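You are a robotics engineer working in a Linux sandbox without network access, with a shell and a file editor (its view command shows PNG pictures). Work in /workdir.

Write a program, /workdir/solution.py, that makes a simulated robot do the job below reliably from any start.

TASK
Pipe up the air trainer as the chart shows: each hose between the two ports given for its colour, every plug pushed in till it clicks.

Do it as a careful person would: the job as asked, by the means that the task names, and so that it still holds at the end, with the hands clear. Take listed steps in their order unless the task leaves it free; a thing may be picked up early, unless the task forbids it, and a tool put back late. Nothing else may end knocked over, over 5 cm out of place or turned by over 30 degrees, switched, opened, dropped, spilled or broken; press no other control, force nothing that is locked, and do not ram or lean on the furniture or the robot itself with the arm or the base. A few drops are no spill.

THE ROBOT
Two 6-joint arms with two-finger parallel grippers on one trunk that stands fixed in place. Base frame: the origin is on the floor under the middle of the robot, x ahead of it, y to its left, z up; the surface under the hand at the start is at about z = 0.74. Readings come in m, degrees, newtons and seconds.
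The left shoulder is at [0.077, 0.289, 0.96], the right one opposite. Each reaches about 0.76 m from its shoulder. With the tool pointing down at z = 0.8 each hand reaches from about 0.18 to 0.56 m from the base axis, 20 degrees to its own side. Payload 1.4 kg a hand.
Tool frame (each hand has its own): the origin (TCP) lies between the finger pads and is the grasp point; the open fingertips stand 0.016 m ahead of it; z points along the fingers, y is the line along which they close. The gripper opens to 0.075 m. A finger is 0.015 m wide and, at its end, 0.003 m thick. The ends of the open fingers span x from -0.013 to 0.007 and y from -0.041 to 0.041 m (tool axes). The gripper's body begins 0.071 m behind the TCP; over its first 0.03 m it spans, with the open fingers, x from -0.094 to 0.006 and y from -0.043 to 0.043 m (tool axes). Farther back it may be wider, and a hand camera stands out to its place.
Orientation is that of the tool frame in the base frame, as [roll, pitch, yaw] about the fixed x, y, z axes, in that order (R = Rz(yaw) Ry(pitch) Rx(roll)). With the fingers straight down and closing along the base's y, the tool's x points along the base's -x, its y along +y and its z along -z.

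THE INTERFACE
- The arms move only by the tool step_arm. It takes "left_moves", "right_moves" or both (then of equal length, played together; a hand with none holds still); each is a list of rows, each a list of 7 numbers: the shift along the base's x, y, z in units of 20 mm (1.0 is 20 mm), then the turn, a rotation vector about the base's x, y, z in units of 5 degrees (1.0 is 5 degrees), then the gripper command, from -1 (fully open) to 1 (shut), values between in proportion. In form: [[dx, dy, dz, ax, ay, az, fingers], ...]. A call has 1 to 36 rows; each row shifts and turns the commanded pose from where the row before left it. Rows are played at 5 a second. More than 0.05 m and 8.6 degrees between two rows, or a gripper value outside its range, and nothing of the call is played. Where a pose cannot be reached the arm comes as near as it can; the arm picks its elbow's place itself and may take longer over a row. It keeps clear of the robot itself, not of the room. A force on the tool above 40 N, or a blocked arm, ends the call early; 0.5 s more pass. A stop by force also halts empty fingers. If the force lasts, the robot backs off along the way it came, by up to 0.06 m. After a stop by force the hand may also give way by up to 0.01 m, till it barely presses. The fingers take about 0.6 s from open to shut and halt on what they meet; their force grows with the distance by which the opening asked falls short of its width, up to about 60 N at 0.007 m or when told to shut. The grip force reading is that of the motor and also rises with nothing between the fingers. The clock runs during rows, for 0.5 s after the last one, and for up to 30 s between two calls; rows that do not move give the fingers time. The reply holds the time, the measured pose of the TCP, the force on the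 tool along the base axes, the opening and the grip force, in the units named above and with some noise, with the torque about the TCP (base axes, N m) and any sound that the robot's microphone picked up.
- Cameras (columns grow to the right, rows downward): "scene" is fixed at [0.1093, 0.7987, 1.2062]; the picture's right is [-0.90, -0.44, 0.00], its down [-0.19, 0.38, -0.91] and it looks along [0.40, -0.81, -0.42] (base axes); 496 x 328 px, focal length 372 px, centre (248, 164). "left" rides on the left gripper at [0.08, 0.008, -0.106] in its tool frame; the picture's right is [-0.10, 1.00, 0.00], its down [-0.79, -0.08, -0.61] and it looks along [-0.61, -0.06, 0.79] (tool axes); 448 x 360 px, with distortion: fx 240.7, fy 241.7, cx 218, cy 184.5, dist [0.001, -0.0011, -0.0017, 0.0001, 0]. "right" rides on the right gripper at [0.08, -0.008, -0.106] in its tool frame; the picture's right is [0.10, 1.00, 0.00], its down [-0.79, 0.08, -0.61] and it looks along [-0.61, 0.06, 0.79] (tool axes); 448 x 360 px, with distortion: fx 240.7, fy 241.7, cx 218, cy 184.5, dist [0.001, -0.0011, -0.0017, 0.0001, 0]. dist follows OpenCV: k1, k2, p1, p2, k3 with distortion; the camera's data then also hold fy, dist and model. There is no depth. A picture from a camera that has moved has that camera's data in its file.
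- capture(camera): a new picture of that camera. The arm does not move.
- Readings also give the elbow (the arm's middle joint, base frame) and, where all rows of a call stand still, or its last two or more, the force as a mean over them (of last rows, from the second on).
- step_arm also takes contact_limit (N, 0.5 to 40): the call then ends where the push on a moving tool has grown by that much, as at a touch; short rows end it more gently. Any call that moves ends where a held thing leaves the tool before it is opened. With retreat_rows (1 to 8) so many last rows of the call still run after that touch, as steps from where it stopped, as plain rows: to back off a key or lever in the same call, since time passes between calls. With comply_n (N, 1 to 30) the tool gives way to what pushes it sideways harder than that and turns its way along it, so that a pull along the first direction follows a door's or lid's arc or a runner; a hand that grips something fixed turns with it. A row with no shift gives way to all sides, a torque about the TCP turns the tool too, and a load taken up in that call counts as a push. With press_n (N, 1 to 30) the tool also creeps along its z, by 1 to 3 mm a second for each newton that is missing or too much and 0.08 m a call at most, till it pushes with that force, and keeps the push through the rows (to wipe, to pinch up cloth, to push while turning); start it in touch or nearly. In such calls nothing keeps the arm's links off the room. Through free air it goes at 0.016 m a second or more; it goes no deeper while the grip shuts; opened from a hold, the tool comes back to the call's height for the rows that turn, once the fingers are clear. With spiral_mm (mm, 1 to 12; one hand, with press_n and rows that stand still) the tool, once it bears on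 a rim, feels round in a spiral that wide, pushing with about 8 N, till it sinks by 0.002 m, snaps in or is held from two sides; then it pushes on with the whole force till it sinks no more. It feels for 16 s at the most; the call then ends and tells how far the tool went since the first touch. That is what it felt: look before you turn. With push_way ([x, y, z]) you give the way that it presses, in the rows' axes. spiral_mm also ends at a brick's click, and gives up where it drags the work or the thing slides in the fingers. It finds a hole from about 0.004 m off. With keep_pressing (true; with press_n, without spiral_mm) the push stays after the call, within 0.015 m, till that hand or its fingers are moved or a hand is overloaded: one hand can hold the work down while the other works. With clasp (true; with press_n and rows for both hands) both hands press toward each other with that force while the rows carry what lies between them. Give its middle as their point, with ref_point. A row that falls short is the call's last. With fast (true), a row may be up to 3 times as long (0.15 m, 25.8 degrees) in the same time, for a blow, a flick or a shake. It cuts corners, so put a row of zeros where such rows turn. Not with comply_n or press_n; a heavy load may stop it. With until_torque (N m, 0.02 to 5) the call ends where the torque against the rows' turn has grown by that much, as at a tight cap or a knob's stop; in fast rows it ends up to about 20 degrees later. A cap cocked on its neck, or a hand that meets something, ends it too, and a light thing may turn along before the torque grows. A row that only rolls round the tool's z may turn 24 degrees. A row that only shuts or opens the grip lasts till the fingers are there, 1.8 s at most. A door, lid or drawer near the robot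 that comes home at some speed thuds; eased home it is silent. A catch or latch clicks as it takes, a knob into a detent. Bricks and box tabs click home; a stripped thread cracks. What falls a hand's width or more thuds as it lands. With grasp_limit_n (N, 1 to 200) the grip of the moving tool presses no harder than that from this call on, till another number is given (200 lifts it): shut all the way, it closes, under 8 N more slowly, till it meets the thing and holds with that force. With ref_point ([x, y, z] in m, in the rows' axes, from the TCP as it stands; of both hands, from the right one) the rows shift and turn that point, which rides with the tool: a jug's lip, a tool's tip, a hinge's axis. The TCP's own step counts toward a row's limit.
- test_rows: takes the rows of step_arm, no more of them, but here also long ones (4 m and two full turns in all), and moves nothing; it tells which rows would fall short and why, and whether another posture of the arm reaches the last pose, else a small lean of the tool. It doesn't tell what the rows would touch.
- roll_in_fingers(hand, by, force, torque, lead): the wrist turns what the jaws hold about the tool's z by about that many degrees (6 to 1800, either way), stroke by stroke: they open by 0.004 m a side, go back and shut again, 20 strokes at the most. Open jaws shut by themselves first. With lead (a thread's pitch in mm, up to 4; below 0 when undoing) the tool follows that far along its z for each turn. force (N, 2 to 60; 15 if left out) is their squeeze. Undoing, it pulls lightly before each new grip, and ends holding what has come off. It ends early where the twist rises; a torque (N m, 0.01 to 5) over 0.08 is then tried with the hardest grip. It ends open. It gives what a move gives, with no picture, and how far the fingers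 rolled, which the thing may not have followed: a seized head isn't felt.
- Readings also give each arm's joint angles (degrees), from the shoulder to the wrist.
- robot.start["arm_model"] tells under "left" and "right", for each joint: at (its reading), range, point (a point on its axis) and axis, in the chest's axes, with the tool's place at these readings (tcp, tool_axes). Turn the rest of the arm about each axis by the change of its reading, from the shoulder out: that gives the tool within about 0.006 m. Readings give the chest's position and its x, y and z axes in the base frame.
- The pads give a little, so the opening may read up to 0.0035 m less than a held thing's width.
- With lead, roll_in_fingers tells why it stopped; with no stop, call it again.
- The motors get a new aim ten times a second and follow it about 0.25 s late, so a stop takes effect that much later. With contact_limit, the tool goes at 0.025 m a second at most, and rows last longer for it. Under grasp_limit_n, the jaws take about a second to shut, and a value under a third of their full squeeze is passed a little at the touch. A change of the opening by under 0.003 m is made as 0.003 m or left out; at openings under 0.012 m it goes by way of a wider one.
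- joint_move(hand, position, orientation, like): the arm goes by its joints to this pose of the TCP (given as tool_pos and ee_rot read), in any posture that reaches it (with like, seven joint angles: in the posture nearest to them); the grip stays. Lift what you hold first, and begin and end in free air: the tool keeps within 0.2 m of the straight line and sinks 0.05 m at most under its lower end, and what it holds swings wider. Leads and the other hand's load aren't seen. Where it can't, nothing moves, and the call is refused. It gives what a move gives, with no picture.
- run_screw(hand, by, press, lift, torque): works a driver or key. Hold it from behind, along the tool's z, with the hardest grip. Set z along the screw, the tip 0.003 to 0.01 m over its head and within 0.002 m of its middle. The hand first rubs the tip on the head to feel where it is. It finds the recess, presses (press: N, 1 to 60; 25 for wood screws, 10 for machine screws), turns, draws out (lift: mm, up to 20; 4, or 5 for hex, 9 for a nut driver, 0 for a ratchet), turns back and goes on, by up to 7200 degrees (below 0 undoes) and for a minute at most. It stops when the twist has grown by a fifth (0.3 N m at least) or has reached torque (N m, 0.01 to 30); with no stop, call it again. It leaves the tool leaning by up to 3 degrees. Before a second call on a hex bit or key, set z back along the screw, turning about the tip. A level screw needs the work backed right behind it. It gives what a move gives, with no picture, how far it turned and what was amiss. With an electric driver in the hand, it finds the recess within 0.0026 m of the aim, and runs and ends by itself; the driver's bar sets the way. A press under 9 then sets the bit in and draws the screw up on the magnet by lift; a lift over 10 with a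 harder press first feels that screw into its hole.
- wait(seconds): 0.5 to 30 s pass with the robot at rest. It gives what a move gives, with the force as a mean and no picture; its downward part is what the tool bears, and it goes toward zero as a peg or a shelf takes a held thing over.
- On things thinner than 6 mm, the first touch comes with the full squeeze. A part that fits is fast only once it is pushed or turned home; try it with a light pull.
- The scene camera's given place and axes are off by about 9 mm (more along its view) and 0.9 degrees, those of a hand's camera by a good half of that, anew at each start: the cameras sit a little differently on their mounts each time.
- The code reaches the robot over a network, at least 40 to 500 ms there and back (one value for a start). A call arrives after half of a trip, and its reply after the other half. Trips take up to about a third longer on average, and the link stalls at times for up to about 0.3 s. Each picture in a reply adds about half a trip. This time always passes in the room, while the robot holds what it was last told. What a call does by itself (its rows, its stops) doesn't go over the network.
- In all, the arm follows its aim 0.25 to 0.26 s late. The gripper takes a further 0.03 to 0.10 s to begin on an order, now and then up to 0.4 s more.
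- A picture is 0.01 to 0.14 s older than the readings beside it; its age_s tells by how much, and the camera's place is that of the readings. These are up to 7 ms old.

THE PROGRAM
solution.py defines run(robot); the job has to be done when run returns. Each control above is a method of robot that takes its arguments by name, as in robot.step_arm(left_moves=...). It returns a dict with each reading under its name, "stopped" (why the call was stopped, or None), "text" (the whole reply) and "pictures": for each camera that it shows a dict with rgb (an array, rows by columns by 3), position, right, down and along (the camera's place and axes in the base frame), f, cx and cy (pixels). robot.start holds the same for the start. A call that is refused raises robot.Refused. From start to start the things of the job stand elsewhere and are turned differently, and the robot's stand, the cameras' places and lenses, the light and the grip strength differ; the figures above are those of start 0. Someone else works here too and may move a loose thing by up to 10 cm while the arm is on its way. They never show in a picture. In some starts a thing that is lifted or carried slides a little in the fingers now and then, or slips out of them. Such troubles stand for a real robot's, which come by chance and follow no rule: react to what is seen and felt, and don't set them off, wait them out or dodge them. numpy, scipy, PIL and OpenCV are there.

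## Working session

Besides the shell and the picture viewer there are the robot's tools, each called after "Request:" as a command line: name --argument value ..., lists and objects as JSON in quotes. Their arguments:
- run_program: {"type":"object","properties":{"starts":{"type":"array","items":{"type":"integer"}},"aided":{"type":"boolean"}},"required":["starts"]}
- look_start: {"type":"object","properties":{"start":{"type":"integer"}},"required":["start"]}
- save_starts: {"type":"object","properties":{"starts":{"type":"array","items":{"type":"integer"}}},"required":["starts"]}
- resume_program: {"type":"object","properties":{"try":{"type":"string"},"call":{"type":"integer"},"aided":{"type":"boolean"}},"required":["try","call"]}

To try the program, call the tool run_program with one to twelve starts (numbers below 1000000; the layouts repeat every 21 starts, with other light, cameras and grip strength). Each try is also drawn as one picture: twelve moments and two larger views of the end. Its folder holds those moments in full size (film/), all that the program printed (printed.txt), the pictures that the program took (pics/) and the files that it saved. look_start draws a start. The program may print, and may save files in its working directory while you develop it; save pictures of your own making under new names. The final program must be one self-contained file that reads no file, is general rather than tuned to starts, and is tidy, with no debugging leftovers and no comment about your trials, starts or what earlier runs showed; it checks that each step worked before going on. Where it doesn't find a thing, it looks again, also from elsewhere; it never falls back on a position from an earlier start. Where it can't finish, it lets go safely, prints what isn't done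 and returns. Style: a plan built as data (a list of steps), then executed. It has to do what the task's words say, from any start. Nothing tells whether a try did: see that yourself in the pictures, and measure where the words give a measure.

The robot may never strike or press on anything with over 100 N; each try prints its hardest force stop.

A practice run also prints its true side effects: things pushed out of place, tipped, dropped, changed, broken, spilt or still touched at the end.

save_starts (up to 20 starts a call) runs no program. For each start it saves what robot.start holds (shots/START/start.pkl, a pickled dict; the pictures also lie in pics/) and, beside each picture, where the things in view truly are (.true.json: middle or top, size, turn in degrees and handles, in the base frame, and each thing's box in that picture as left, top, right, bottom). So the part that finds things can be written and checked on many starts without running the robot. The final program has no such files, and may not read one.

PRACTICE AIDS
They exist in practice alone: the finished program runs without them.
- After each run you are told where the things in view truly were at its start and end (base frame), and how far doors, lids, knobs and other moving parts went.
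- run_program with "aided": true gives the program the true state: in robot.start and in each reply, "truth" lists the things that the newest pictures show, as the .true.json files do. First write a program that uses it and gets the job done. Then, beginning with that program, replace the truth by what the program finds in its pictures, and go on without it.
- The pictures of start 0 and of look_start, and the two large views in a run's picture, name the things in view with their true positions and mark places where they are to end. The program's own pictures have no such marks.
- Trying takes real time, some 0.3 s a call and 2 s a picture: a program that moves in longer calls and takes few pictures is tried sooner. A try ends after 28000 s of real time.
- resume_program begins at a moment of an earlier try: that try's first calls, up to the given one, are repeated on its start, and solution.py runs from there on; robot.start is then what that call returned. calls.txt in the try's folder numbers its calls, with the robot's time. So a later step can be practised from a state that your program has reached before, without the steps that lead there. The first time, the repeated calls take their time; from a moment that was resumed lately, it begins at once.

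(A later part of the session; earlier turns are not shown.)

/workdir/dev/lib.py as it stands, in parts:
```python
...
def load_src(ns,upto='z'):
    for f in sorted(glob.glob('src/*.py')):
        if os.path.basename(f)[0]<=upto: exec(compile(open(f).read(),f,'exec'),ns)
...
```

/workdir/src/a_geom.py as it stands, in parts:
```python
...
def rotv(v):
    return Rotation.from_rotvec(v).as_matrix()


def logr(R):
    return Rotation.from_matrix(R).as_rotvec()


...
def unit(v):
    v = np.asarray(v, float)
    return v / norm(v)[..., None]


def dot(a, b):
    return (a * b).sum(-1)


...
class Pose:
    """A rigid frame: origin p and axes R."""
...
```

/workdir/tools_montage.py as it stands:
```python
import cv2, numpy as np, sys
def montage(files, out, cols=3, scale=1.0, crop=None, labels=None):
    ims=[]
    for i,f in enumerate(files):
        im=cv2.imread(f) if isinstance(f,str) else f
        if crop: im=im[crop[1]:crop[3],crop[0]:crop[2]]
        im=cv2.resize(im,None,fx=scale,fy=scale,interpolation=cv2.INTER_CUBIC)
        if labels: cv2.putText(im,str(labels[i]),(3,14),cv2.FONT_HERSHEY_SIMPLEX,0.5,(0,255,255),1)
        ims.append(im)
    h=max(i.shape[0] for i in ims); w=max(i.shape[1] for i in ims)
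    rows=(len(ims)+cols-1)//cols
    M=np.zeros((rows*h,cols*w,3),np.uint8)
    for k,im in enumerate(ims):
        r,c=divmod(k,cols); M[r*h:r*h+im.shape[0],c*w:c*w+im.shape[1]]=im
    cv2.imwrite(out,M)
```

```bash
cd /workdir; python3 dev/sum.py 027 2>&1 | cut -c1-420
```

```text
== 027_start108
871 1356s limit

 18 pick_up red: L t6a66 R t17a54 |76 pl...T[-0.1,0.7,-2.8].p.p...T-8.7 |101 prp*p |115 pl....T[-0.8,-1.3,-3.6].p.p.p.p.F-0.0......F[7.3,5.5,-4.8].p......T[-1.0,-1.3,-3.3].p.p.F-0.1...T[-0.8,-1.3,-3.9].p.p.p.F-6.0.p.
   X 223 plug_in the red plug did not go into button OUT
   
 223 unplug red:.p.p.p.p.p.p.p.p.p. !263:at 40 N p. !265:heard: pop p
   X 266 fetch the plug does not come out of main valve PILOT
    |266 pl
   X 266 plug_in the red plug is not held ready
    |266 pl
   X 266 plug_in the red plug is not held ready
    |266 pl
   X 266 plug_in the red plug is not held ready
    |266 pl
   X 266 plug_in the red plug is not held ready
   
 270 pick_up blue: R t4a58 L t17a62 |338 pl.....T[-0.2,-1.7,-4.1].p.p.p...T-8.7 |372 prppppppp*p |406 pl.....T[0.9,-0.2,-2.9].p.p.p.p. !438:at 42 N p...T-8.5 |446 prp*p
 461 pick_up yellow: L t6a55 R t15a54 |518 pl....T[-0.9,-2.6,-3.2].p.p.p.p.p...T-8.5 |556 prppppppp*p |588 pl.....T[-0.2,0.5,-3.7].p.p...T-8.1 |620 prp*p
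 632 pick_up green: R t5a54 L t15a54 |697 pl....T[0.6,-0.0,-4.3].p...T-8.9 |722 prp*p |736 pl.....T[0.8,-0.3,-3.4].p.p.p.F-2.6.p...T[0.9,-0.4,-3.2].p.p.F0.8...F[-13.4,5.4,-7.9].p......T[2.3,-1.0,-0.0].p.p.F0.7.
   X 832 plug_in the green plug did not go into supply B
   
 832 unplug green:.p.p.p.p.p.p.p.p. !867:at 40 N p. !869:at 40 N p. !871:at 40 N p
   X 871 fetch the plug does not come out of button IN
    [871 1356s real 4542 MB 160]
== 027_start220
1300 1803s limit

 18 pick_up red:
   X 20 fetch the red plug does not lie as expected
   
 20 pick_up red: L t5a54 R t17a54 |80 pl..T[-2.6,3.2,-3.1].p.p.p...T-10.2 |107 prp*p |119 pl...T[-1.8,-1.6,-4.4].p.p.p.p.F-32.0.p.p...T[-2.0,-1.8,-4.2].p.p.p.F-0.8.....T[-2.2,-1.9,-3.1].p.p.F-0.3...T[-2.3,-2.0,-3.8].p.p.p.F-0.4.
   X 224 plug_in the red plug did not go into button OUT
   
 224 unplug red:.p.p.p.p.p.p. !252:heard: pop p. R t33a54 L t38a54 |312 pl.....T[-0.9,1.3,-2.6].p...T-8.6 |336 prp*p |347 pl...T[-3.0,-2.6,-3.4].p.p.F-5.7.p.....F[-5.1,8.1,-6.7].p....T[-3.1,-2.8,-4.2].p.p.F-6.4.p...T[-3.2,-2.7,-4.1].p.p.p.p.F0.4.
   X 450 plug_in the red plug did not go into button OUT
   
 450 unplug red:.p.p.p.p.p.p. !477:heard: pop p. R t50a54 L t41a54 |541 pl..T[-1.7,2.4,-3.1].p...T-8.2 |560 prp*p |571 pl..T[-2.2,-2.0,-3.0].p.p.p.p.p.p.F-9.7.p......T[4.8,5.8,-3.4].p.p.p.p.F-8.9.p.p.....T[-2.2,-2.0,-4.1].p.p.p.p.p...T-9.4 |681 prppp*p
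 699 pick_up blue: R t4a58 L t17a66 |775 pl......T[-0.6,-1.4,-4.0].p...T-9.1 |804 prp*p |818 pl.......T[2.7,-1.7,-3.1].p.p.p.p.p...T-8.1 |862 prp*p
 873 pick_up yellow: L t6a67 R t23a54 |951 pl........T[-0.3,-0.7,-4.5].p.p.p.p.p...T-9.1 |995 prppppppp*p |1027 pl...T[0.5,-0.0,-3.1].p.p...T-7.8 |1053 prp*p
 1067 pick_up green: R t7a66 L t20a54 |1135 pl...T[-0.9,-0.7,-3.7].p.p.p.p.F-3.6.p.....T[2.4,0.2,-3.2].p.p.F-1.3...F[-6.6,-5.6,-4.8].p.....T[3.0,0.8,-5.9].p.p.p.p.F-6.3.p.
   X 1243 plug_in the green plug did not go into button IN
    R t37a54 |1263 pl...T[-3.1,-2.6,-3.6].p.p.p...T-8.9 |1293 pr [1300 1803s real 6894 MB 172]
== 027_start325

 18 pick_up red:
   X 20 fetch the red plug does not lie as expected
   
 20 pick_up red: L t6a54 R t17a54 |77 pl.........F[5.1,-3.2,-0.0].....T[2.8,-2.5,-3.2].p.p.p...T-9.3 |133 prp*p |146 pl....T[-0.4,-0.7,-3.9].p.p.p.p.F-31.6.p.p...T[-0.4,-0.8,-3.8].p.p.p.p.F0.3...F[-13.4,-11.5,-9.5].p...T[-0.5,-0.9,-3.1].p.p.p.p.F-34.9.p.p.
   X 262 plug_in the red plug did not go into button OUT
   
 262 unplug red:.p.p.p.p.p.p.p.p.p. !299:at 40 N p. !301:at 40 N p
   X 301 fetch the plug does not come out of main valve PILOT
    |301 pr !302:at 40 N 
   X 302 press_home an arm was stopped on its way
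    |302 pr !303:at 40 N 
   X 303 press_home an arm was stopped on its way
    |303 pr !304:at 40 N 
   X 304 press_home an arm was stopped on its way
    !305:heard: pop 
 309 pick_up blue: R t3a54 L t18a66 |387 pl......T[0.5,0.1,-3.5].p.p.p...T-9.4 |421 prp*p |435 pl.....T[0.3,0.4,-3.4].p.p.p.p.p...T-8.4 |472 prp*p
 485 pick_up yellow: L t6a54 R t21a54 |541 pl.......T[-0.7,-1.8,-4.3].p...T-8.2 |571 prp*p |585 pl....T[0.1,0.3,-3.1].p.p.p.p.p...T-8.6 |622 prp*p
 636 pick_up green: R t8a54 L t19a54 |695 pl....T[-0.9,-1.1,-3.2].p.p.p...T-10.3 |723 prp*p |736 pl......T[2.0,-1.3,-3.5].p.p.p.p.p...T-8.7 |776 prpp*p
   X 805 inspect the red plug is not in main valve PILOT
   
 880 pick_up red: R t34a54 L t22a54 |930 pl.....T[0.3,0.4,-4.1].p.p.p.p.p...T-8.0 |968 prppppppp*p |998 pl...T[-2.2,-2.1,-3.4].p.p.p...T-9.4 |1026 prp*p [1040 1559s real 5434 MB 169]
== 027_start631

 18 pick_up red: L t11a62 R t13a54 |80 pl....T[-0.1,0.2,-2.9].p...T-9.4 |106 prp*p |119 pl....T[-1.5,-1.7,-3.8].p.p.p.p...T-8.0 |154 prpppp*p
 170 pick_up blue: R t3a54 L t15a54 |238 pl...T[-0.1,-0.5,-0.0].p.p.p.p.p...T-5.1 |272 prpppp*p |292 pl......T[0.8,-0.5,-3.6].p...T-8.3 |323 prp*p
 336 pick_up yellow: L t4a55 R t15a54 |407 pl....T[-0.3,-1.3,-3.1].p.p.p.p.p...T-8.7 |444 prppppp*p |465 pl...T[0.6,-0.4,-2.9].p...T-8.9 |489 prp*p
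 501 pick_up green: R t5a54 L t14a54 |553 pl...T[-0.4,-0.6,-4.0].p.p.p...T-9.7 |579 prp*p |592 pl..T[-3.5,3.1,-2.9].p.p.p.p.p...T-8.9 |627 prp*p [638 982s real 3564 MB 159]
== 027_start868

 18 pick_up red: L t6a54 R t20a54 |65 pl...T[-1.7,2.4,-4.1].p...T-8.4 |89 prp*p |102 pl..T[-2.1,-1.8,-3.2].p.p...T-8.4 |127 prp*p
 138 pick_up blue: R t6a54 L t22a54 |220 pl....T[-0.0,-0.0,-3.2].p...T-8.7 |244 prp*p |257 pl.....T[1.1,-0.3,-2.6].p.p.p...T-10.6 |288 pr*p
 298 pick_up yellow: L t7a54 R t21a54 |362 pl....T[-0.6,-0.5,-3.0].p.p.p.p.p...T-8.7 |397 prppppppp*p |430 pl...T[-0.7,1.1,-3.1].p...T-8.7 |455 prppp*p
 471 pick_up green: R t11a54 L t22a54 |520 pl...T[-1.4,-1.2,-3.8].p.p.p...T-9.1 |550 prp*p |561 pl...T[-1.0,1.6,-3.4].p.p.p.p.p...T-8.6 |596 prpppppp*p [627 1015s real 3521 MB 157]
== 027_start1289

 21 pick_up red: L t6a67 R t17a54 |88 pl......T[0.9,-0.8,-3.1].p.p...T-8.9 |119 prp*p |131 pl...T[0.9,0.1,-3.1].p.p...T-8.1 |155 prppppppp*p
 187 pick_up blue: R t3a58 L t19a62 |266 pl.......T[1.4,2.1,-3.4].p...T-8.1 |294 prp*p |307 pl.......F[3.9,-2.9,-2.5].p.....T[4.0,-2.9,-2.4].p.p.p.p.p.p...T-8.7 |369 prp*p
 383 pick_up yellow: L t7a54 R t22a54 |443 pl......T[1.3,1.3,-3.1].p.p.p.p.p.p...T-8.5 |484 prppppppp*p |515 pl....T[0.4,0.1,-3.1].p.p...T-8.3 |541 prp*p
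 553 pick_up green: R t23a54 L t19a54 |610 pl.....T[0.3,-0.4,-3.5].p...T-8.2 |635 prp*p |648 pl.......T[0.9,-0.4,-3.9].p.p.p.p.p...T-7.9 |693 prpppp*p [712 1024s real 3636 MB 160]
== 027_start1758

 18 pick_up red: L t7a67 R t19a54 |70 pl......T[0.3,0.1,-3.5].p...F-4.6.p.p...T[0.7,-0.5,-3.2].p.p...T-8.8 |129 prp*p |142 pl....T[-0.3,-0.9,-4.0].p...T-8.7 |165 prp*p
 176 pick_up blue: R t3a58 L t18a58 |267 pl.......F[1.3,4.3,0.4]...T[0.8,0.3,-4.7].p...T-9.3 |309 prp*p |322 pl......T[0.6,-0.2,-3.5].p.p.p.p.p...T-8.2 |365 prppp*p
 380 pick_up yellow: L t6a66 R t15a54 |443 pl.......T[0.8,0.5,-3.9].p...T-9.3 |473 prp*p |485 pl....T[0.3,0.2,-4.2].p.p.p.p...T-8.9 |520 prp*p
 533 pick_up green: R t8a62 L t16a54 |589 pl...T[-0.5,-1.0,-2.8].p.p.p...T-11.3 |618 prp*p |632 pl...T[-1.1,1.4,-4.2].p.p.p.p.p...T-7.9 |666 prppppppp*p [699 1036s real 3534 MB 159]
== 027_start1990

 18 pick_up red: L t20a54 R t15a54 |96 pl.......T[2.3,-2.2,-3.3].p.p.p...T-9.7 |134 prpppppp*p |164 pl.....T[2.1,1.3,-4.2].p.p.p.p.p.p...T-8.6 |205 prpppppppppppppp*p
 261 pick_up blue: R t3a54 L t24a66 |331 pl......T[1.1,1.3,-2.9].p.p.p...T-9.4 |367 prp*p |377 pl...T[-5.1,3.8,0.0].p.F-9.3.p.....T[3.7,-2.8,-3.4].p.p.p...T-8.5 |430 prppp*p
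 445 pick_up yellow: L t8a54 R t20a54 |509 pl.........T[1.9,2.3,-4.6].p...T-8.1 |545 prpp*p |559 pl....T[1.0,-0.4,-3.6].p.p.p...T-9.7 |588 prp*p
 601 pick_up green: R t11a62 L t10a54 |672 pl.....T[1.9,1.1,-2.9].p...T-8.7 |698 prp*p |711 pl...T[-1.0,1.3,-4.1].p.p.p.p.F0.1...T[-1.1,1.3,-4.1].p.p.p.p.p.p...T-7.0 |773 prppppppppp*p [810 1148s real 4299 MB 165]
== 027_start2224

 18 pick_up red: L t4a66 R t14a54 |74 pl......T[0.6,-1.0,-2.7].p.p.p.p...T-7.8 |113 prp*p |126 pl....T[-0.6,-1.0,-4.0].p.p.p.p. !155:at 44 N p...T-8.6 |163 prp*p
 176 pick_up blue: R t5a58 L t24a54 |252 pl......T[0.6,0.5,-4.3].p...T-8.2 |280 prp*p |294 pl.....T[2.6,-2.3,-3.6].p.p.p.p.p.p...T-8.6 |338 prppppp*p
 357 pick_up yellow: L t8a54 R t19a54 |416 pl......T[1.5,1.5,-3.3].p.p.p.p.p...T-7.9 |456 prppppppp*p |490 pl..T[0.1,-0.1,-3.2].p...T-8.6 |511 prp*p
 525 pick_up green:
   X 527 fetch the green plug does not lie as expected
   
 527 pick_up green: R t9a54 L t21a54 |590 pl....T[-0.4,-0.8,-3.8].p.p.p.p.p...T-7.9 |628 prppppppp*p |662 pl.....F[3.3,-2.9,0.2]...T[-1.6,1.2,-4.8].p...T-9.8 |701 prp*p [715 1083s real 4100 MB 158]
== 027_start5259

 18 pick_up red: L t13a58 R t16a54 |76 pl....T[-0.0,0.2,-3.3].p...T-8.2 |102 prp*p |114 pl.....T[0.7,0.1,-4.1].p.p.p.p.p...T-8.2 |155 prppppppp*p
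 189 pick_up blue: R t3a62 L t14a54 |275 pl......T[0.1,-1.0,-3.6].p.p.p...T-8.7 |308 prp*p |322 pl....T[-0.2,0.5,-2.7].p...T-8.0 |349 prp*p
 363 pick_up yellow: L t5a54 R t15a54 |434 pl........T[0.2,-0.4,-4.9].p.p.p...T-8.7 |474 prp*p |487 pl......T[0.5,-0.1,-2.9].p...T-8.2 |516 prppp*p
 534 pick_up green: R t24a66 L t16a54 |602 pl....T[-2.6,-2.4,-2.1].p...T-9.7 |626 prp*p |639 pl.....T[1.4,-0.8,-3.2].p.p.p.p.p...T-8.2 |679 prp*p [694 1072s real 4094 MB 161]
== 027_start5301

 18 pick_up red: L t13a58 R t17a54 |75 pl.......T[1.5,-1.4,-3.1].p.p...T-8.2 |110 prp*p |123 pl.....T[-0.8,-1.1,-4.2].p.p.p.p.p...T-8.5 |162 prppppppp*p
 195 pick_up blue: R t3a62 L t14a54 |255 pl...T[-0.1,-0.8,-3.1].p.p.p...T-9.2 |281 prp*p |295 pl...T[-0.8,1.1,-3.4].p.p.p.p.p.F-9.8.p...T[-0.8,1.1,-3.2].p.p.p.p.p...T-8.1 |364 prp*p
 378 pick_up yellow: L t6a54 R t15a54 |441 pl....T[-0.9,-2.3,-3.0].p.p.p.F-0.1........F[-5.3,9.3,-8.3].p....T[-0.9,-2.4,-4.2].p.p.p.p.p...T-8.5 |528 prppppppp*p |561 pl....T[0.6,-0.1,-3.4].p...T-8.6 |584 prp*p
 596 pick_up green: R t24a54 L t16a58 |656 pl...T[-4.4,-3.9,-3.1].p.p.p...T-9.7 |686 prp*p |699 pl....T[0.4,0.2,-5.2].p.p.p.p. !731:at 46 N p...T-6.7 |739 prppp*p [762 1397s real 4932 MB 161]
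== 027_start6376
1300 1908s limit

 18 pick_up red: L t5a54 R t15a54 |81 pl.......T[-0.7,1.0,-3.4].p...T-8.1 |113 prp*p |124 pl....T[0.0,-0.5,-4.0].p.p.p.p.F-34.0.p.p...T[0.1,-0.5,-3.5].p.p.F-5.9.p......T[0.1,-0.5,-3.4].p.p.F-5.7.p....T[0.0,-0.5,-3.5].p.p.F-0.3.
   X 240 plug_in the red plug did not go into button OUT
   
 240 unplug red:.p.p.p.p.p.p.p.p. !277:heard: pop p. R t35a54 L t38a54 |338 pl....T[-1.0,1.7,-3.9].p...T-9.9 |363 pr*p |374 pl...T[-0.5,-0.9,-3.1].p.p.F-0.0...T[-0.5,-0.9,-3.9].p.p.F-0.1......T[-0.5,-1.0,-3.7].p.p.p.F-0.2...T[-0.5,-1.0,-3.2].p.p.F-0.0.
   X 468 plug_in the red plug did not go into button OUT
   
 468 unplug red:.p.p.p.p.p.p.p.p.p. !507:heard: pop p.
   X 530 hand_over the hanging plug cannot be reached
    R t51a54 L t43a54 |599 pl...T[-0.9,1.6,-4.7].p...T-9.7 |620 prp*p |633 pl...T[-1.7,-2.0,-3.1].p.p.p.p.F-9.8.p.p....T[-1.4,-1.4,-1.5].p.p.p...T-7.7 |697 prpp*p
 713 pick_up blue: R t2a54 L t20a66 |801 pl.......T[1.0,1.0,-4.0].p.p.p...T-10.5 |839 prp*p |851 pl......T[0.4,-0.6,-2.8].p.p.p.p.p...T-8.7 |892 prppppppp*p
 925 pick_up yellow: L t6a54 R t20a54 |978 pl.......T[1.2,1.0,-4.7].p.p.p...T-8.5 |1012 prppppppppppppp*p |1068 pl....T[0.4,-0.0,-3.3].p.p.p...T-8.8 |1101 prp*p
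 1113 pick_up green: R t5a54 L t17a54 |1177 pl.....T[2.0,1.2,-3.5].p.p.p...T-9.8 |1207 prp*p |1220 pl...T[-0.7,0.9,-3.7].p.p.F0.7.........F[4.2,-8.5,-3.6].p.......T[-0.6,0.8,-2.8].p.p.p. [1300 1908s real 6820 MB 171]
```

```bash
cd /workdir && python3 dev/sinks.py 027 2>/dev/null | grep " F " | cut -c1-250
```

```text
027_start108  145 r on OUT F -1.4,-0.5,-3.6( 0, 0,-3 t1) -1.4,-0.5,-3.6( 0, 0,-3 t1) -1.6,-0.4,-3.3(-1, 1,-3 t2) -2.4,-0.2,-1.8( 0, 0,-1 t2) -6.5, 0.9,-0.4(-7, 2, 0 t5) -8.9, 1.4,-0.0(-4, 1, 0 t7)
027_start108  191 r on OUT F -1.6,-0.4,-3.3(-1, 1,-3 t2) -1.6,-0.4,-3.3(-1, 1,-3 t2) -3.3, 0.1,-0.4(-3, 1, 0 t2) -7.8, 2.6,-0.1(-5, 3, 0 t3)
027_start108  213 r on OUT F -1.4,-0.5,-3.9( 0, 0,-4 t1) -1.4,-0.5,-3.9( 0, 0,-4 t1) -2.0,-0.2,-1.7(-1,-0,-1 t2) -3.4, 0.1,-0.4(-1, 1, 0 t2) -17.5, 3.2,-6.0(-17, 4,-6 t3)
027_start108  765 l pply B F  0.8, 0.3,-3.4( 1,-1,-4 t1)  0.9, 0.2,-3.4( 1,-1,-4 t1)  0.3, 0.5,-1.0( 0, 0,-2 t1) -2.4,-0.6, 0.6(-1,-1, 0 t5) -17.2,-1.5,-2.6(-19,-1,-3 t1)
027_start108  786 l pply B F  0.9, 0.3,-3.2( 0, 0,-4 t1)  0.9, 0.3,-3.2( 0, 0,-4 t1) -0.9, 0.9, 0.5(-1, 0, 0 t0) -5.8, 1.4, 0.8(-5, 1, 0 t5)
027_start108  825 l pply B F  2.4, 0.7,-0.0( 1,-0,-1 t1)  2.5, 0.8,-0.1( 1,-0,-1 t1) -0.3, 0.2,-0.1(-1,-1,-1 t1) -4.6,-0.4, 0.7(-4,-0, 0 t5)
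027_start1758   99 l  PILOT F  0.1, 0.3,-3.5( 0, 0,-3 t1)  0.0, 0.2,-3.5( 0, 0,-3 t1)  0.0, 0.4,-8.5( 0, 0,-8 t1)  0.0, 0.2,-7.2(-0, 1,-7 t3)  0.0, 0.2,-4.6(-1,-1,-5 t2)
027_start1990  395 l pply A F -6.3,-0.4, 0.0(-9, 0,-1 t2) -6.3,-0.4, 0.0(-9, 0,-1 t2) -11.0,-4.3,-9.3(-13,-5,-10 t4)
027_start1990  735 l pply B F -1.6, 0.4,-4.1(-1, 0,-4 t4) -1.6, 0.4,-4.1(-1, 0,-4 t4) -1.7, 0.3,-3.8(-1, 0,-4 t3) -2.3, 0.2,-1.5(-1,-1,-1 t1) -1.9, 0.2,-1.8(-4,-0,-2 t8) -9.0,-1.4, 0.1(-5,-2, 0 t5)
027_start220  144 r on OUT F -2.4,-0.1,-4.4(-1,-0,-4 t3) -2.4,-0.1,-4.4(-1,-0,-4 t3) -2.5,-0.1,-4.6(-1,-0,-4 t3) -4.1, 0.2,-0.9(-1,-0,-1 t1) -4.6, 0.3,-0.5(-5, 0, 0 t7) -61.2, 2.5,-32.0(-22,41,-31 t7)
027_start220  173 r on OUT F -2.7,-0.1,-4.2(-1,-1,-4 t2) -2.5,-0.1,-4.2(-1,-1,-4 t2) -2.8,-0.1,-4.6(-1,-0,-4 t3) -7.8, 0.8,-0.2(-5, 0, 0 t1) -12.1, 0.7,-0.8(-13, 0, 0 t7)
027_start220  195 r on OUT F -2.9,-0.0,-3.1(-1,-0,-3 t4) -3.0,-0.1,-3.1(-1,-0,-3 t4) -3.6, 0.0,-1.7(-2, 1,-1 t4) -11.8, 0.6,-0.3(-9, 1, 0 t1)
027_start220  217 r on OUT F -3.0,-0.1,-3.8(-1,-0,-3 t3) -3.0,-0.1,-3.8(-1,-0,-3 t3) -3.0,-0.1,-4.1(-1,-0,-4 t4) -7.7, 0.0,-0.2(-4,-0, 0 t2) -9.9,-0.2,-0.4(-10,-1, 0 t8)
027_start220  369 r on OUT F -4.0,-0.1,-3.4(-1, 1,-3 t2) -4.0,-0.1,-3.4(-1, 1,-3 t2) -5.8, 0.2,-0.5(-4, 0, 0 t4) -22.9, 0.8,-5.7(-17, 1,-6 t3)
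027_start220  414 r on OUT F -4.2,-0.2,-4.2(-1,-0,-4 t3) -4.3,-0.1,-4.1(-1,-0,-4 t3) -5.4, 0.1,-1.3(-2, 1,-1 t3) -21.7, 0.9,-6.4(-16, 1,-6 t4)
027_start220  443 r on OUT F -4.2,-0.0,-4.1(-1,-1,-4 t2) -4.1,-0.1,-4.1(-1,-1,-4 t2) -4.1,-0.1,-4.9(-1,-0,-5 t3) -5.0, 0.1,-1.4(-1,-1,-1 t1) -4.8,-0.1,-1.8(-4,-0,-1 t8) -13.7,-0.9, 0.4(-8,-1, 0 t5)
027_start220  602 r on OUT F -3.0,-0.1,-3.0( 1, 0,-3 t3) -3.0,-0.1,-3.0( 1, 0,-3 t3) -3.3,-0.1,-3.5( 1,-1,-4 t2) -3.6,-0.1,-1.7( 2,-1,-2 t6) -3.1,-0.1,-4.1(-1,-0,-4 t3) -5.3,-0.4, 0.5( 2,-1,-1 t9) -7.0,-0.7, 0.2(-6,-1, 0 t6) -25.5,-0.0,-9.7(-20,-0,-1
027_start220  637 r on OUT F  7.4, 1.4,-3.4(11, 1,-4 t2)  7.4, 1.4,-3.4(11, 1,-4 t2)  7.2, 1.6,-3.9(11, 1,-4 t2)  6.2, 4.2,-3.1(12, 5,-4 t6)  6.1, 4.7,-3.4( 9, 4,-4 t3) -12.8, 8.5,-8.9(-5, 8,-10 t11)
027_start220 1162 r ton IN F -1.1, 0.0,-3.7( 0, 0,-4 t1) -1.1, 0.0,-3.7( 0, 0,-4 t1) -1.9, 0.1,-3.9(-1, 1,-4 t2) -2.5, 0.1,-2.8( 0, 0,-3 t1) -4.6,-0.0,-1.6(-4, 1,-2 t9) -8.6, 0.2,-3.6(-2, 1,-4 t4)
027_start220 1188 r ton IN F  2.0,-1.4,-3.2( 6,-1,-2 t11)  2.0,-1.4,-3.2( 6,-1,-2 t11)  0.6,-2.2,-1.9( 4,-2, 0 t12) -4.3,-2.1,-1.3( 1,-2, 0 t8)
027_start220 1234 r ton IN F  2.8,-1.3,-5.9( 7,-2,-4 t12)  2.7,-1.3,-6.1( 7,-2,-4 t11)  2.1,-2.2,-5.7( 5,-2,-4 t13) -0.6,-2.5,-4.2( 5,-2,-3 t12) -1.3,-2.7,-3.5( 0,-3,-1 t21) -5.4,-2.7,-6.3( 4,-2,-5 t16)
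027_start325  176 r on OUT F -0.8,-0.3,-3.9( 0, 0,-4 t0) -0.7,-0.3,-3.9( 0, 0,-4 t0) -0.9,-0.3,-4.0( 0, 0,-4 t0) -2.9, 0.1,-0.1(-1, 1, 0 t4) -3.5, 0.5, 0.1(-4, 1, 0 t4) -56.5, 5.1,-31.6(-19,44,-31 t10)
027_start325  208 r on OUT F -0.8,-0.4,-3.8( 0, 0,-4 t0) -0.9,-0.3,-3.8( 0, 0,-4 t0) -0.9,-0.3,-4.4( 0, 0,-4 t1) -2.1, 0.0,-1.0( 1, 1,-1 t4) -0.9,-0.3,-4.0(-2, 1,-4 t4) -7.1,-0.2, 0.3(-3,-0, 0 t8)
027_start325  249 r on OUT F -1.0,-0.4,-3.1( 0, 0,-3 t1) -1.0,-0.4,-3.1( 0, 0,-3 t1) -1.0,-0.4,-3.4( 0, 0,-3 t1) -2.6, 0.1,-0.7(-1, 1,-1 t3) -2.6, 0.1,-0.5(-4, 0, 0 t5) -58.4, 2.9,-34.9(-21,41,-34 t9)
027_start5301  326 l pply A F -1.3, 0.3,-3.4( 0, 0,-4 t1) -1.3, 0.3,-3.4( 0, 0,-4 t1) -1.4, 0.3,-5.3( 1,-0,-6 t2) -1.6, 0.4,-4.2( 2, 1,-5 t6) -2.1, 1.0,-0.6(-2, 1,-1 t3) -5.8, 2.1, 1.3(-1, 2, 0 t10) -22.4, 0.3,-9.8(-23,-0,-10 t5)
027_start5301  467 r ve OUT F -2.4,-0.4,-3.0(-1, 1,-3 t2) -2.4,-0.4,-3.0(-1, 1,-3 t2) -2.6,-0.3,-4.3(-1, 1,-5 t1) -5.1, 0.9, 0.4(-2, 1, 0 t3) -12.8, 1.2,-0.1(-12, 2, 0 t4)
027_start6376  154 r on OUT F -0.3,-0.4,-4.0( 0, 0,-4 t0) -0.3,-0.4,-4.0( 0, 0,-4 t0) -0.4,-0.5,-3.6( 0, 0,-4 t0) -2.8,-0.7, 0.1(-1,-1, 0 t4) -4.1,-0.7, 0.2(-6,-0, 0 t4) -62.3,-4.0,-34.0(-24,35,-34 t10)
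027_start6376  179 r on OUT F -0.2,-0.4,-3.5( 0, 0,-3 t1) -0.2,-0.4,-3.5( 0, 0,-3 t1) -1.1,-0.4,-1.3(-1,-1,-1 t1) -18.2,-0.7,-5.9(-15,-1,-6 t6)
027_start6376  208 r on OUT F -0.2,-0.4,-3.4( 0, 0,-3 t0) -0.2,-0.4,-3.4( 0, 0,-3 t0) -1.1,-0.5,-1.3(-1,-0,-1 t1) -18.2,-1.0,-5.7(-15,-1,-6 t6)
027_start6376  233 r on OUT F -0.3,-0.4,-3.5( 0, 0,-3 t1) -0.2,-0.4,-3.5( 0, 0,-3 t1) -0.5,-0.4,-3.1( 0, 0,-3 t1) -6.7,-0.5,-0.3(-4,-0, 0 t1)
027_start6376  393 r on OUT F -1.0,-0.4,-3.1( 0, 0,-3 t0) -1.0,-0.4,-3.1( 0, 0,-3 t0) -2.0,-0.4,-1.2(-1,-0,-1 t1) -10.2,-0.8,-0.0(-7,-1, 0 t4)
027_start6376  413 r on OUT F -1.0,-0.4,-3.9( 0, 0,-4 t1) -1.0,-0.4,-3.9( 0, 0,-4 t1) -2.2,-0.4,-1.0(-1,-0,-1 t1) -9.5,-0.7,-0.1(-7,-1, 0 t3)
027_start6376  442 r on OUT F -1.0,-0.4,-3.7( 0, 0,-3 t0) -1.0,-0.4,-3.7( 0, 0,-3 t0) -1.2,-0.4,-2.8(-1,-1,-3 t2) -6.3,-0.7,-0.1(-4,-0, 0 t3) -7.8,-0.6,-0.2(-8,-1, 0 t5)
027_start6376  461 r on OUT F -1.0,-0.4,-3.2( 0, 0,-3 t0) -1.0,-0.4,-3.2( 0, 0,-3 t0) -1.2,-0.4,-2.5(-1,-0,-2 t2) -7.0,-0.7,-0.0(-4,-0, 0 t3)
027_start6376  661 r on OUT F -2.6,-0.4,-3.1( 0, 0,-3 t1) -2.5,-0.4,-3.1( 0, 0,-3 t1) -2.8,-0.4,-3.0( 0, 0,-3 t1) -4.1,-0.4,-0.6( 0, 0,-1 t4) -4.2,-0.2,-0.8(-4, 0,-1 t5) -26.2,-1.2,-9.8(-20,-0,-10 t8)
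027_start6376 1239 l pply B F -1.1, 0.2,-3.7( 0, 0,-4 t1) -1.1, 0.2,-3.7( 0, 0,-4 t1) -2.1, 0.5,-0.8(-1, 1,-1 t0) -8.2,-1.6, 0.7(-5,-2, 0 t5)
```

```bash
cd /workdir && cat > dev/t_res.py <<'E'
exec(open('/workdir/dev/lib.py').read()); load_src(globals())
def rd(r,s): return Pose(r[s+'_tool_pos'],Rotation.from_euler('xyz',r[s+'_ee_rot'],degrees=True).as_matrix())
run=sorted(glob.glob('runs/'+sys.argv[1]+'*'))[-1]; log=pickle.load(open(run+'/log.pkl','rb'))
a,b=map(int,sys.argv[2].split('-'))
aim={s:rd(log[0][2],s) for s in('left','right')}
for i,(n,kw,r) in enumerate(log):
    if n!='step_arm': continue
    for s in aim:
        m=np.array(kw.get(s+'_moves',[]))
        if not len(m): continue
        a0=aim[s]
        for row in m: aim[s]=Pose(aim[s].p+row[:3]*.02,rotv(np.radians(row[3:6]*5))@aim[s].R)
        if "row's line" in r['text']:
            line=unit(aim[s].p-a0.p); aim[s]=aim[s]+line*dot(rd(r,s).p-aim[s].p,line)
        R=rd(r,s)
        if a<=i<=b: print(i,s[0],len(m),(R.p*1e3).round(0),'res',((R.p-aim[s].p)*1e3).round(1),np.degrees(logr(R.R@aim[s].R.T)).round(1),'F',r[s+'_contact_force'],(r['stopped'] or '')[:30])
E
python3 dev/t_res.py 027_start6376 18-45; python3 dev/t_res.py 027_start6376 132-156;  awk '$1>=136 && $1<=156' runs/027_start6376/trace.txt | grep -v sight | cut -c1-160
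```

```text
19 r 9 [ 548. -250.  807.] res [-1.8  0.1  0.6] [ 0.6  0.3 -0.3] F [1.2, 0.1, 2.3] 
21 r 4 [ 551. -247.  778.] res [-1.2  1.   1.5] [ 0.5  0.6 -0.4] F [-2.3, -0.7, 2.3] 
22 r 6 [ 551. -248.  760.] res [-0.9  0.6  0. ] [ 0.4  0.3 -0.3] F [5.1, -0.1, 2.7] stopped in row 6 (right hand):
23 r 3 [ 551. -248.  760.] res [-1.4  0.5  0.1] [ 0.5  0.3 -0.3] F [-3.4, 0.8, 2.3] 
24 r 36 [ 434. -309. 1161.] res [-0.   0.9 -5.2] [0.5 1.4 0.4] F [4.6, 0.3, 3.3] 
25 r 4 [ 429. -309. 1164.] res [ 0.7  1.4 -6.3] [0.3 1.2 0.2] F [3.9, -1.0, 3.2] 
26 r 23 [ 390.  -43. 1172.] res [ 0.3 -1.6 -4.6] [-0.2  0.9 -0.6] F [-4.3, -3.3, -3.0] 
27 l 14 [354.  74. 958.] res [-3.1  0.7  0. ] [1.3 1.1 0.9] F [-4.4, 2.1, 0.1] 
43 l 10 [297.  12. 961.] res [-2.5 -5.3  1.2] [-0.2  0.5 -1. ] F [-1.3, 5.5, -2.1] 
132 r 2 [459.  46. 862.] res [-0.1 -2.8 -2.9] [-0.8 -0.  -0.4] F [0.2, -0.6, 3.5] 
133 r 2 [458.  48. 861.] res [-0.4 -1.8 -2.9] [-0.6  0.  -0.2] F [-0.4, -0.8, 2.9] 
134 r 2 [458.  48. 861.] res [-0.7 -1.  -3. ] [-0.4  0.   0. ] F [0.4, 1.0, 1.3] 
136 r 15 [459.  48. 858.] res [1.9 0.6 2.7] [ 0.4 -0.9 -0.1] F [-1.6, -1.3, 4.2] 
138 r 15 [460.  51. 857.] res [1.8 1.4 2.4] [ 0.5 -0.9  0. ] F [-2.9, -2.9, 0.6] 
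140 r 15 [461.  51. 854.] res [1.1 0.4 0.4] [ 0.2 -0.7 -0.2] F [-4.7, -3.1, 1.8] 
143 r 9 [460.  48. 850.] res [28.1 24.9 34.7] [ 7.6 -8.5  0.2] F [4.9, 5.3, 2.2] 
144 r 3 [461.  49. 856.] res [ 2.5  2.3 -0.8] [ 0.7 -1.  -0.2] F [9.0, 7.2, -5.0] 
146 r 10 [461.  49. 854.] res [26.4 25.9 31.8] [ 7.6 -8.3  0.3] F [7.1, 6.9, 3.3] 
147 r 3 [463.  50. 858.] res [ 2.6  2.5 -1.6] [ 0.6 -0.7  0.1] F [5.7, 4.7, -1.8] 
149 r 8 [455.  45. 853.] res [25.1 25.1 38.6] [ 7.8 -8.2  0.6] F [0.3, 1.2, 11.4] 
150 r 3 [456.  46. 859.] res [ 1.4  1.9 -0.4] [ 0.8 -0.6  0.4] F [3.7, 3.2, -0.6] 
152 r 14 [427.  19. 824.] res [-0.1  1.3 -0.3] [ 0.7 -0.1  0.1] F [-5.0, -4.1, 1.1] 
153 r 3 [422.  12. 821.] res [-4.3 -5.6 -9.6] [-1.6  1.7 -0.5] F [5.2, 4.4, -2.2] 
156 r 5 [426.  13. 833.] res [-1.7 -2.8 -6.8] [-0.5  0.8 -0.5] F [2.3, 1.3, -2.3] 
137 210s < tip_offset [right button OUT] = [-2.0, -2.2, 0.1] R(477 43 829 t0 a54 g12.9) <473 43 827 t0> <580 70 812 t0>
139 214s < tip_offset [right button OUT] = [-0.1, -0.8, -1.7] R(479 44 827 t0 a54 g12.9) <475 45 825 t0> <580 70 812 t0>
141 218s < tip_offset [right button OUT] = [0.0, -0.5, -4.0] R(480 44 825 t0 a54 g12.9) <475 45 823 t0> <580 70 812 t0>
141 218s < feel_in [right button OUT] = True R(480 44 825 t0 a54 g12.9) <475 45 823 t0> <580 70 812 t0>
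142 218s < tip_offset [right button OUT] = [0.0, -0.5, -4.0] R(480 44 825 t0 a54 g12.9) <475 45 823 t0> <580 70 812 t0>
143 222s      push [472.3, 36.1, 831.0] F [4.9, 5.3, 2.2] <475 45 823 t1> <580 70 812 t0>
144 224s      push [474.5, 37.3, 836.0] F [9.0, 7.2, -5.0] <475 45 823 t0> <580 70 812 t0>
144 224s < push [right] = None R(480 42 827 t1 a54 g12.9) <475 45 823 t0> <580 70 812 t0>
145 224s < tip_offset [right button OUT] = [-0.0, -0.6, -3.6] R(479 44 825 t1 a54 g12.9) <475 45 823 t0> <580 70 812 t0>
146 227s      push [471.9, 37.8, 833.8] F [7.1, 6.9, 3.3] <475 45 826 t4> <580 70 812 t0>
147 228s      push [474.0, 39.1, 838.2] F [5.7, 4.7, -1.8] <475 44 827 t4> <580 70 812 t0>
147 228s < push [right] = None R(479 44 828 t4 a54 g12.9) <475 44 827 t4> <580 70 812 t0>
148 228s < tip_offset [right button OUT] = [-1.7, -2.3, 0.1] R(479 43 829 t4 a54 g12.9) <475 44 827 t4> <580 70 812 t0>
149 231s      push [467.4, 34.6, 831.9] F [0.3, 1.2, 11.4] <472 42 827 t3> <580 70 812 t0>
150 232s      push [468.6, 35.5, 837.4] F [3.7, 3.2, -0.6] <471 41 827 t4> <580 70 812 t0>
150 232s < push [right] = None R(475 41 828 t4 a54 g12.9) <471 41 827 t4> <580 70 812 t0>
151 232s < tip_offset [right button OUT] = [-2.7, -3.2, 0.2] R(475 40 829 t4 a54 g12.9) <471 41 827 t4> <580 70 812 t0>
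152 237s      push [436.2, 4.2, 809.8] F [-5.0, -4.1, 1.1] <435 8 798 t21> <580 70 812 t0>
153 238s      push [432.6, -1.6, 803.3] F [5.2, 4.4, -2.2] <432 4 791 t11> <580 70 812 t0>
153 238s < push [right] = None R(437 2 793 t11 a54 g12.9) <432 4 791 t11> <580 70 812 t0>
154 238s < tip_offset [right button OUT] = [-45.2, -43.1, -34.0] R(436 2 792 t11 a54 g12.9) <434 6 793 t10> <580 70 812 t0>
154 238s < sink [right button OUT] = False R(436 2 792 t11 a54 g12.9) <434 6 793 t10> <580 70 812 t0>
155 238s < tip_offset [right button OUT] = [-43.1, -41.5, -32.5] R(436 2 793 t11 a54 g12.9) <435 7 794 t10> <580 70 812 t0>
156 241s      push [437.1, 0.8, 814.1] F [2.3, 1.3, -2.3] <439 4 802 t7> <580 70 812 t0>
```

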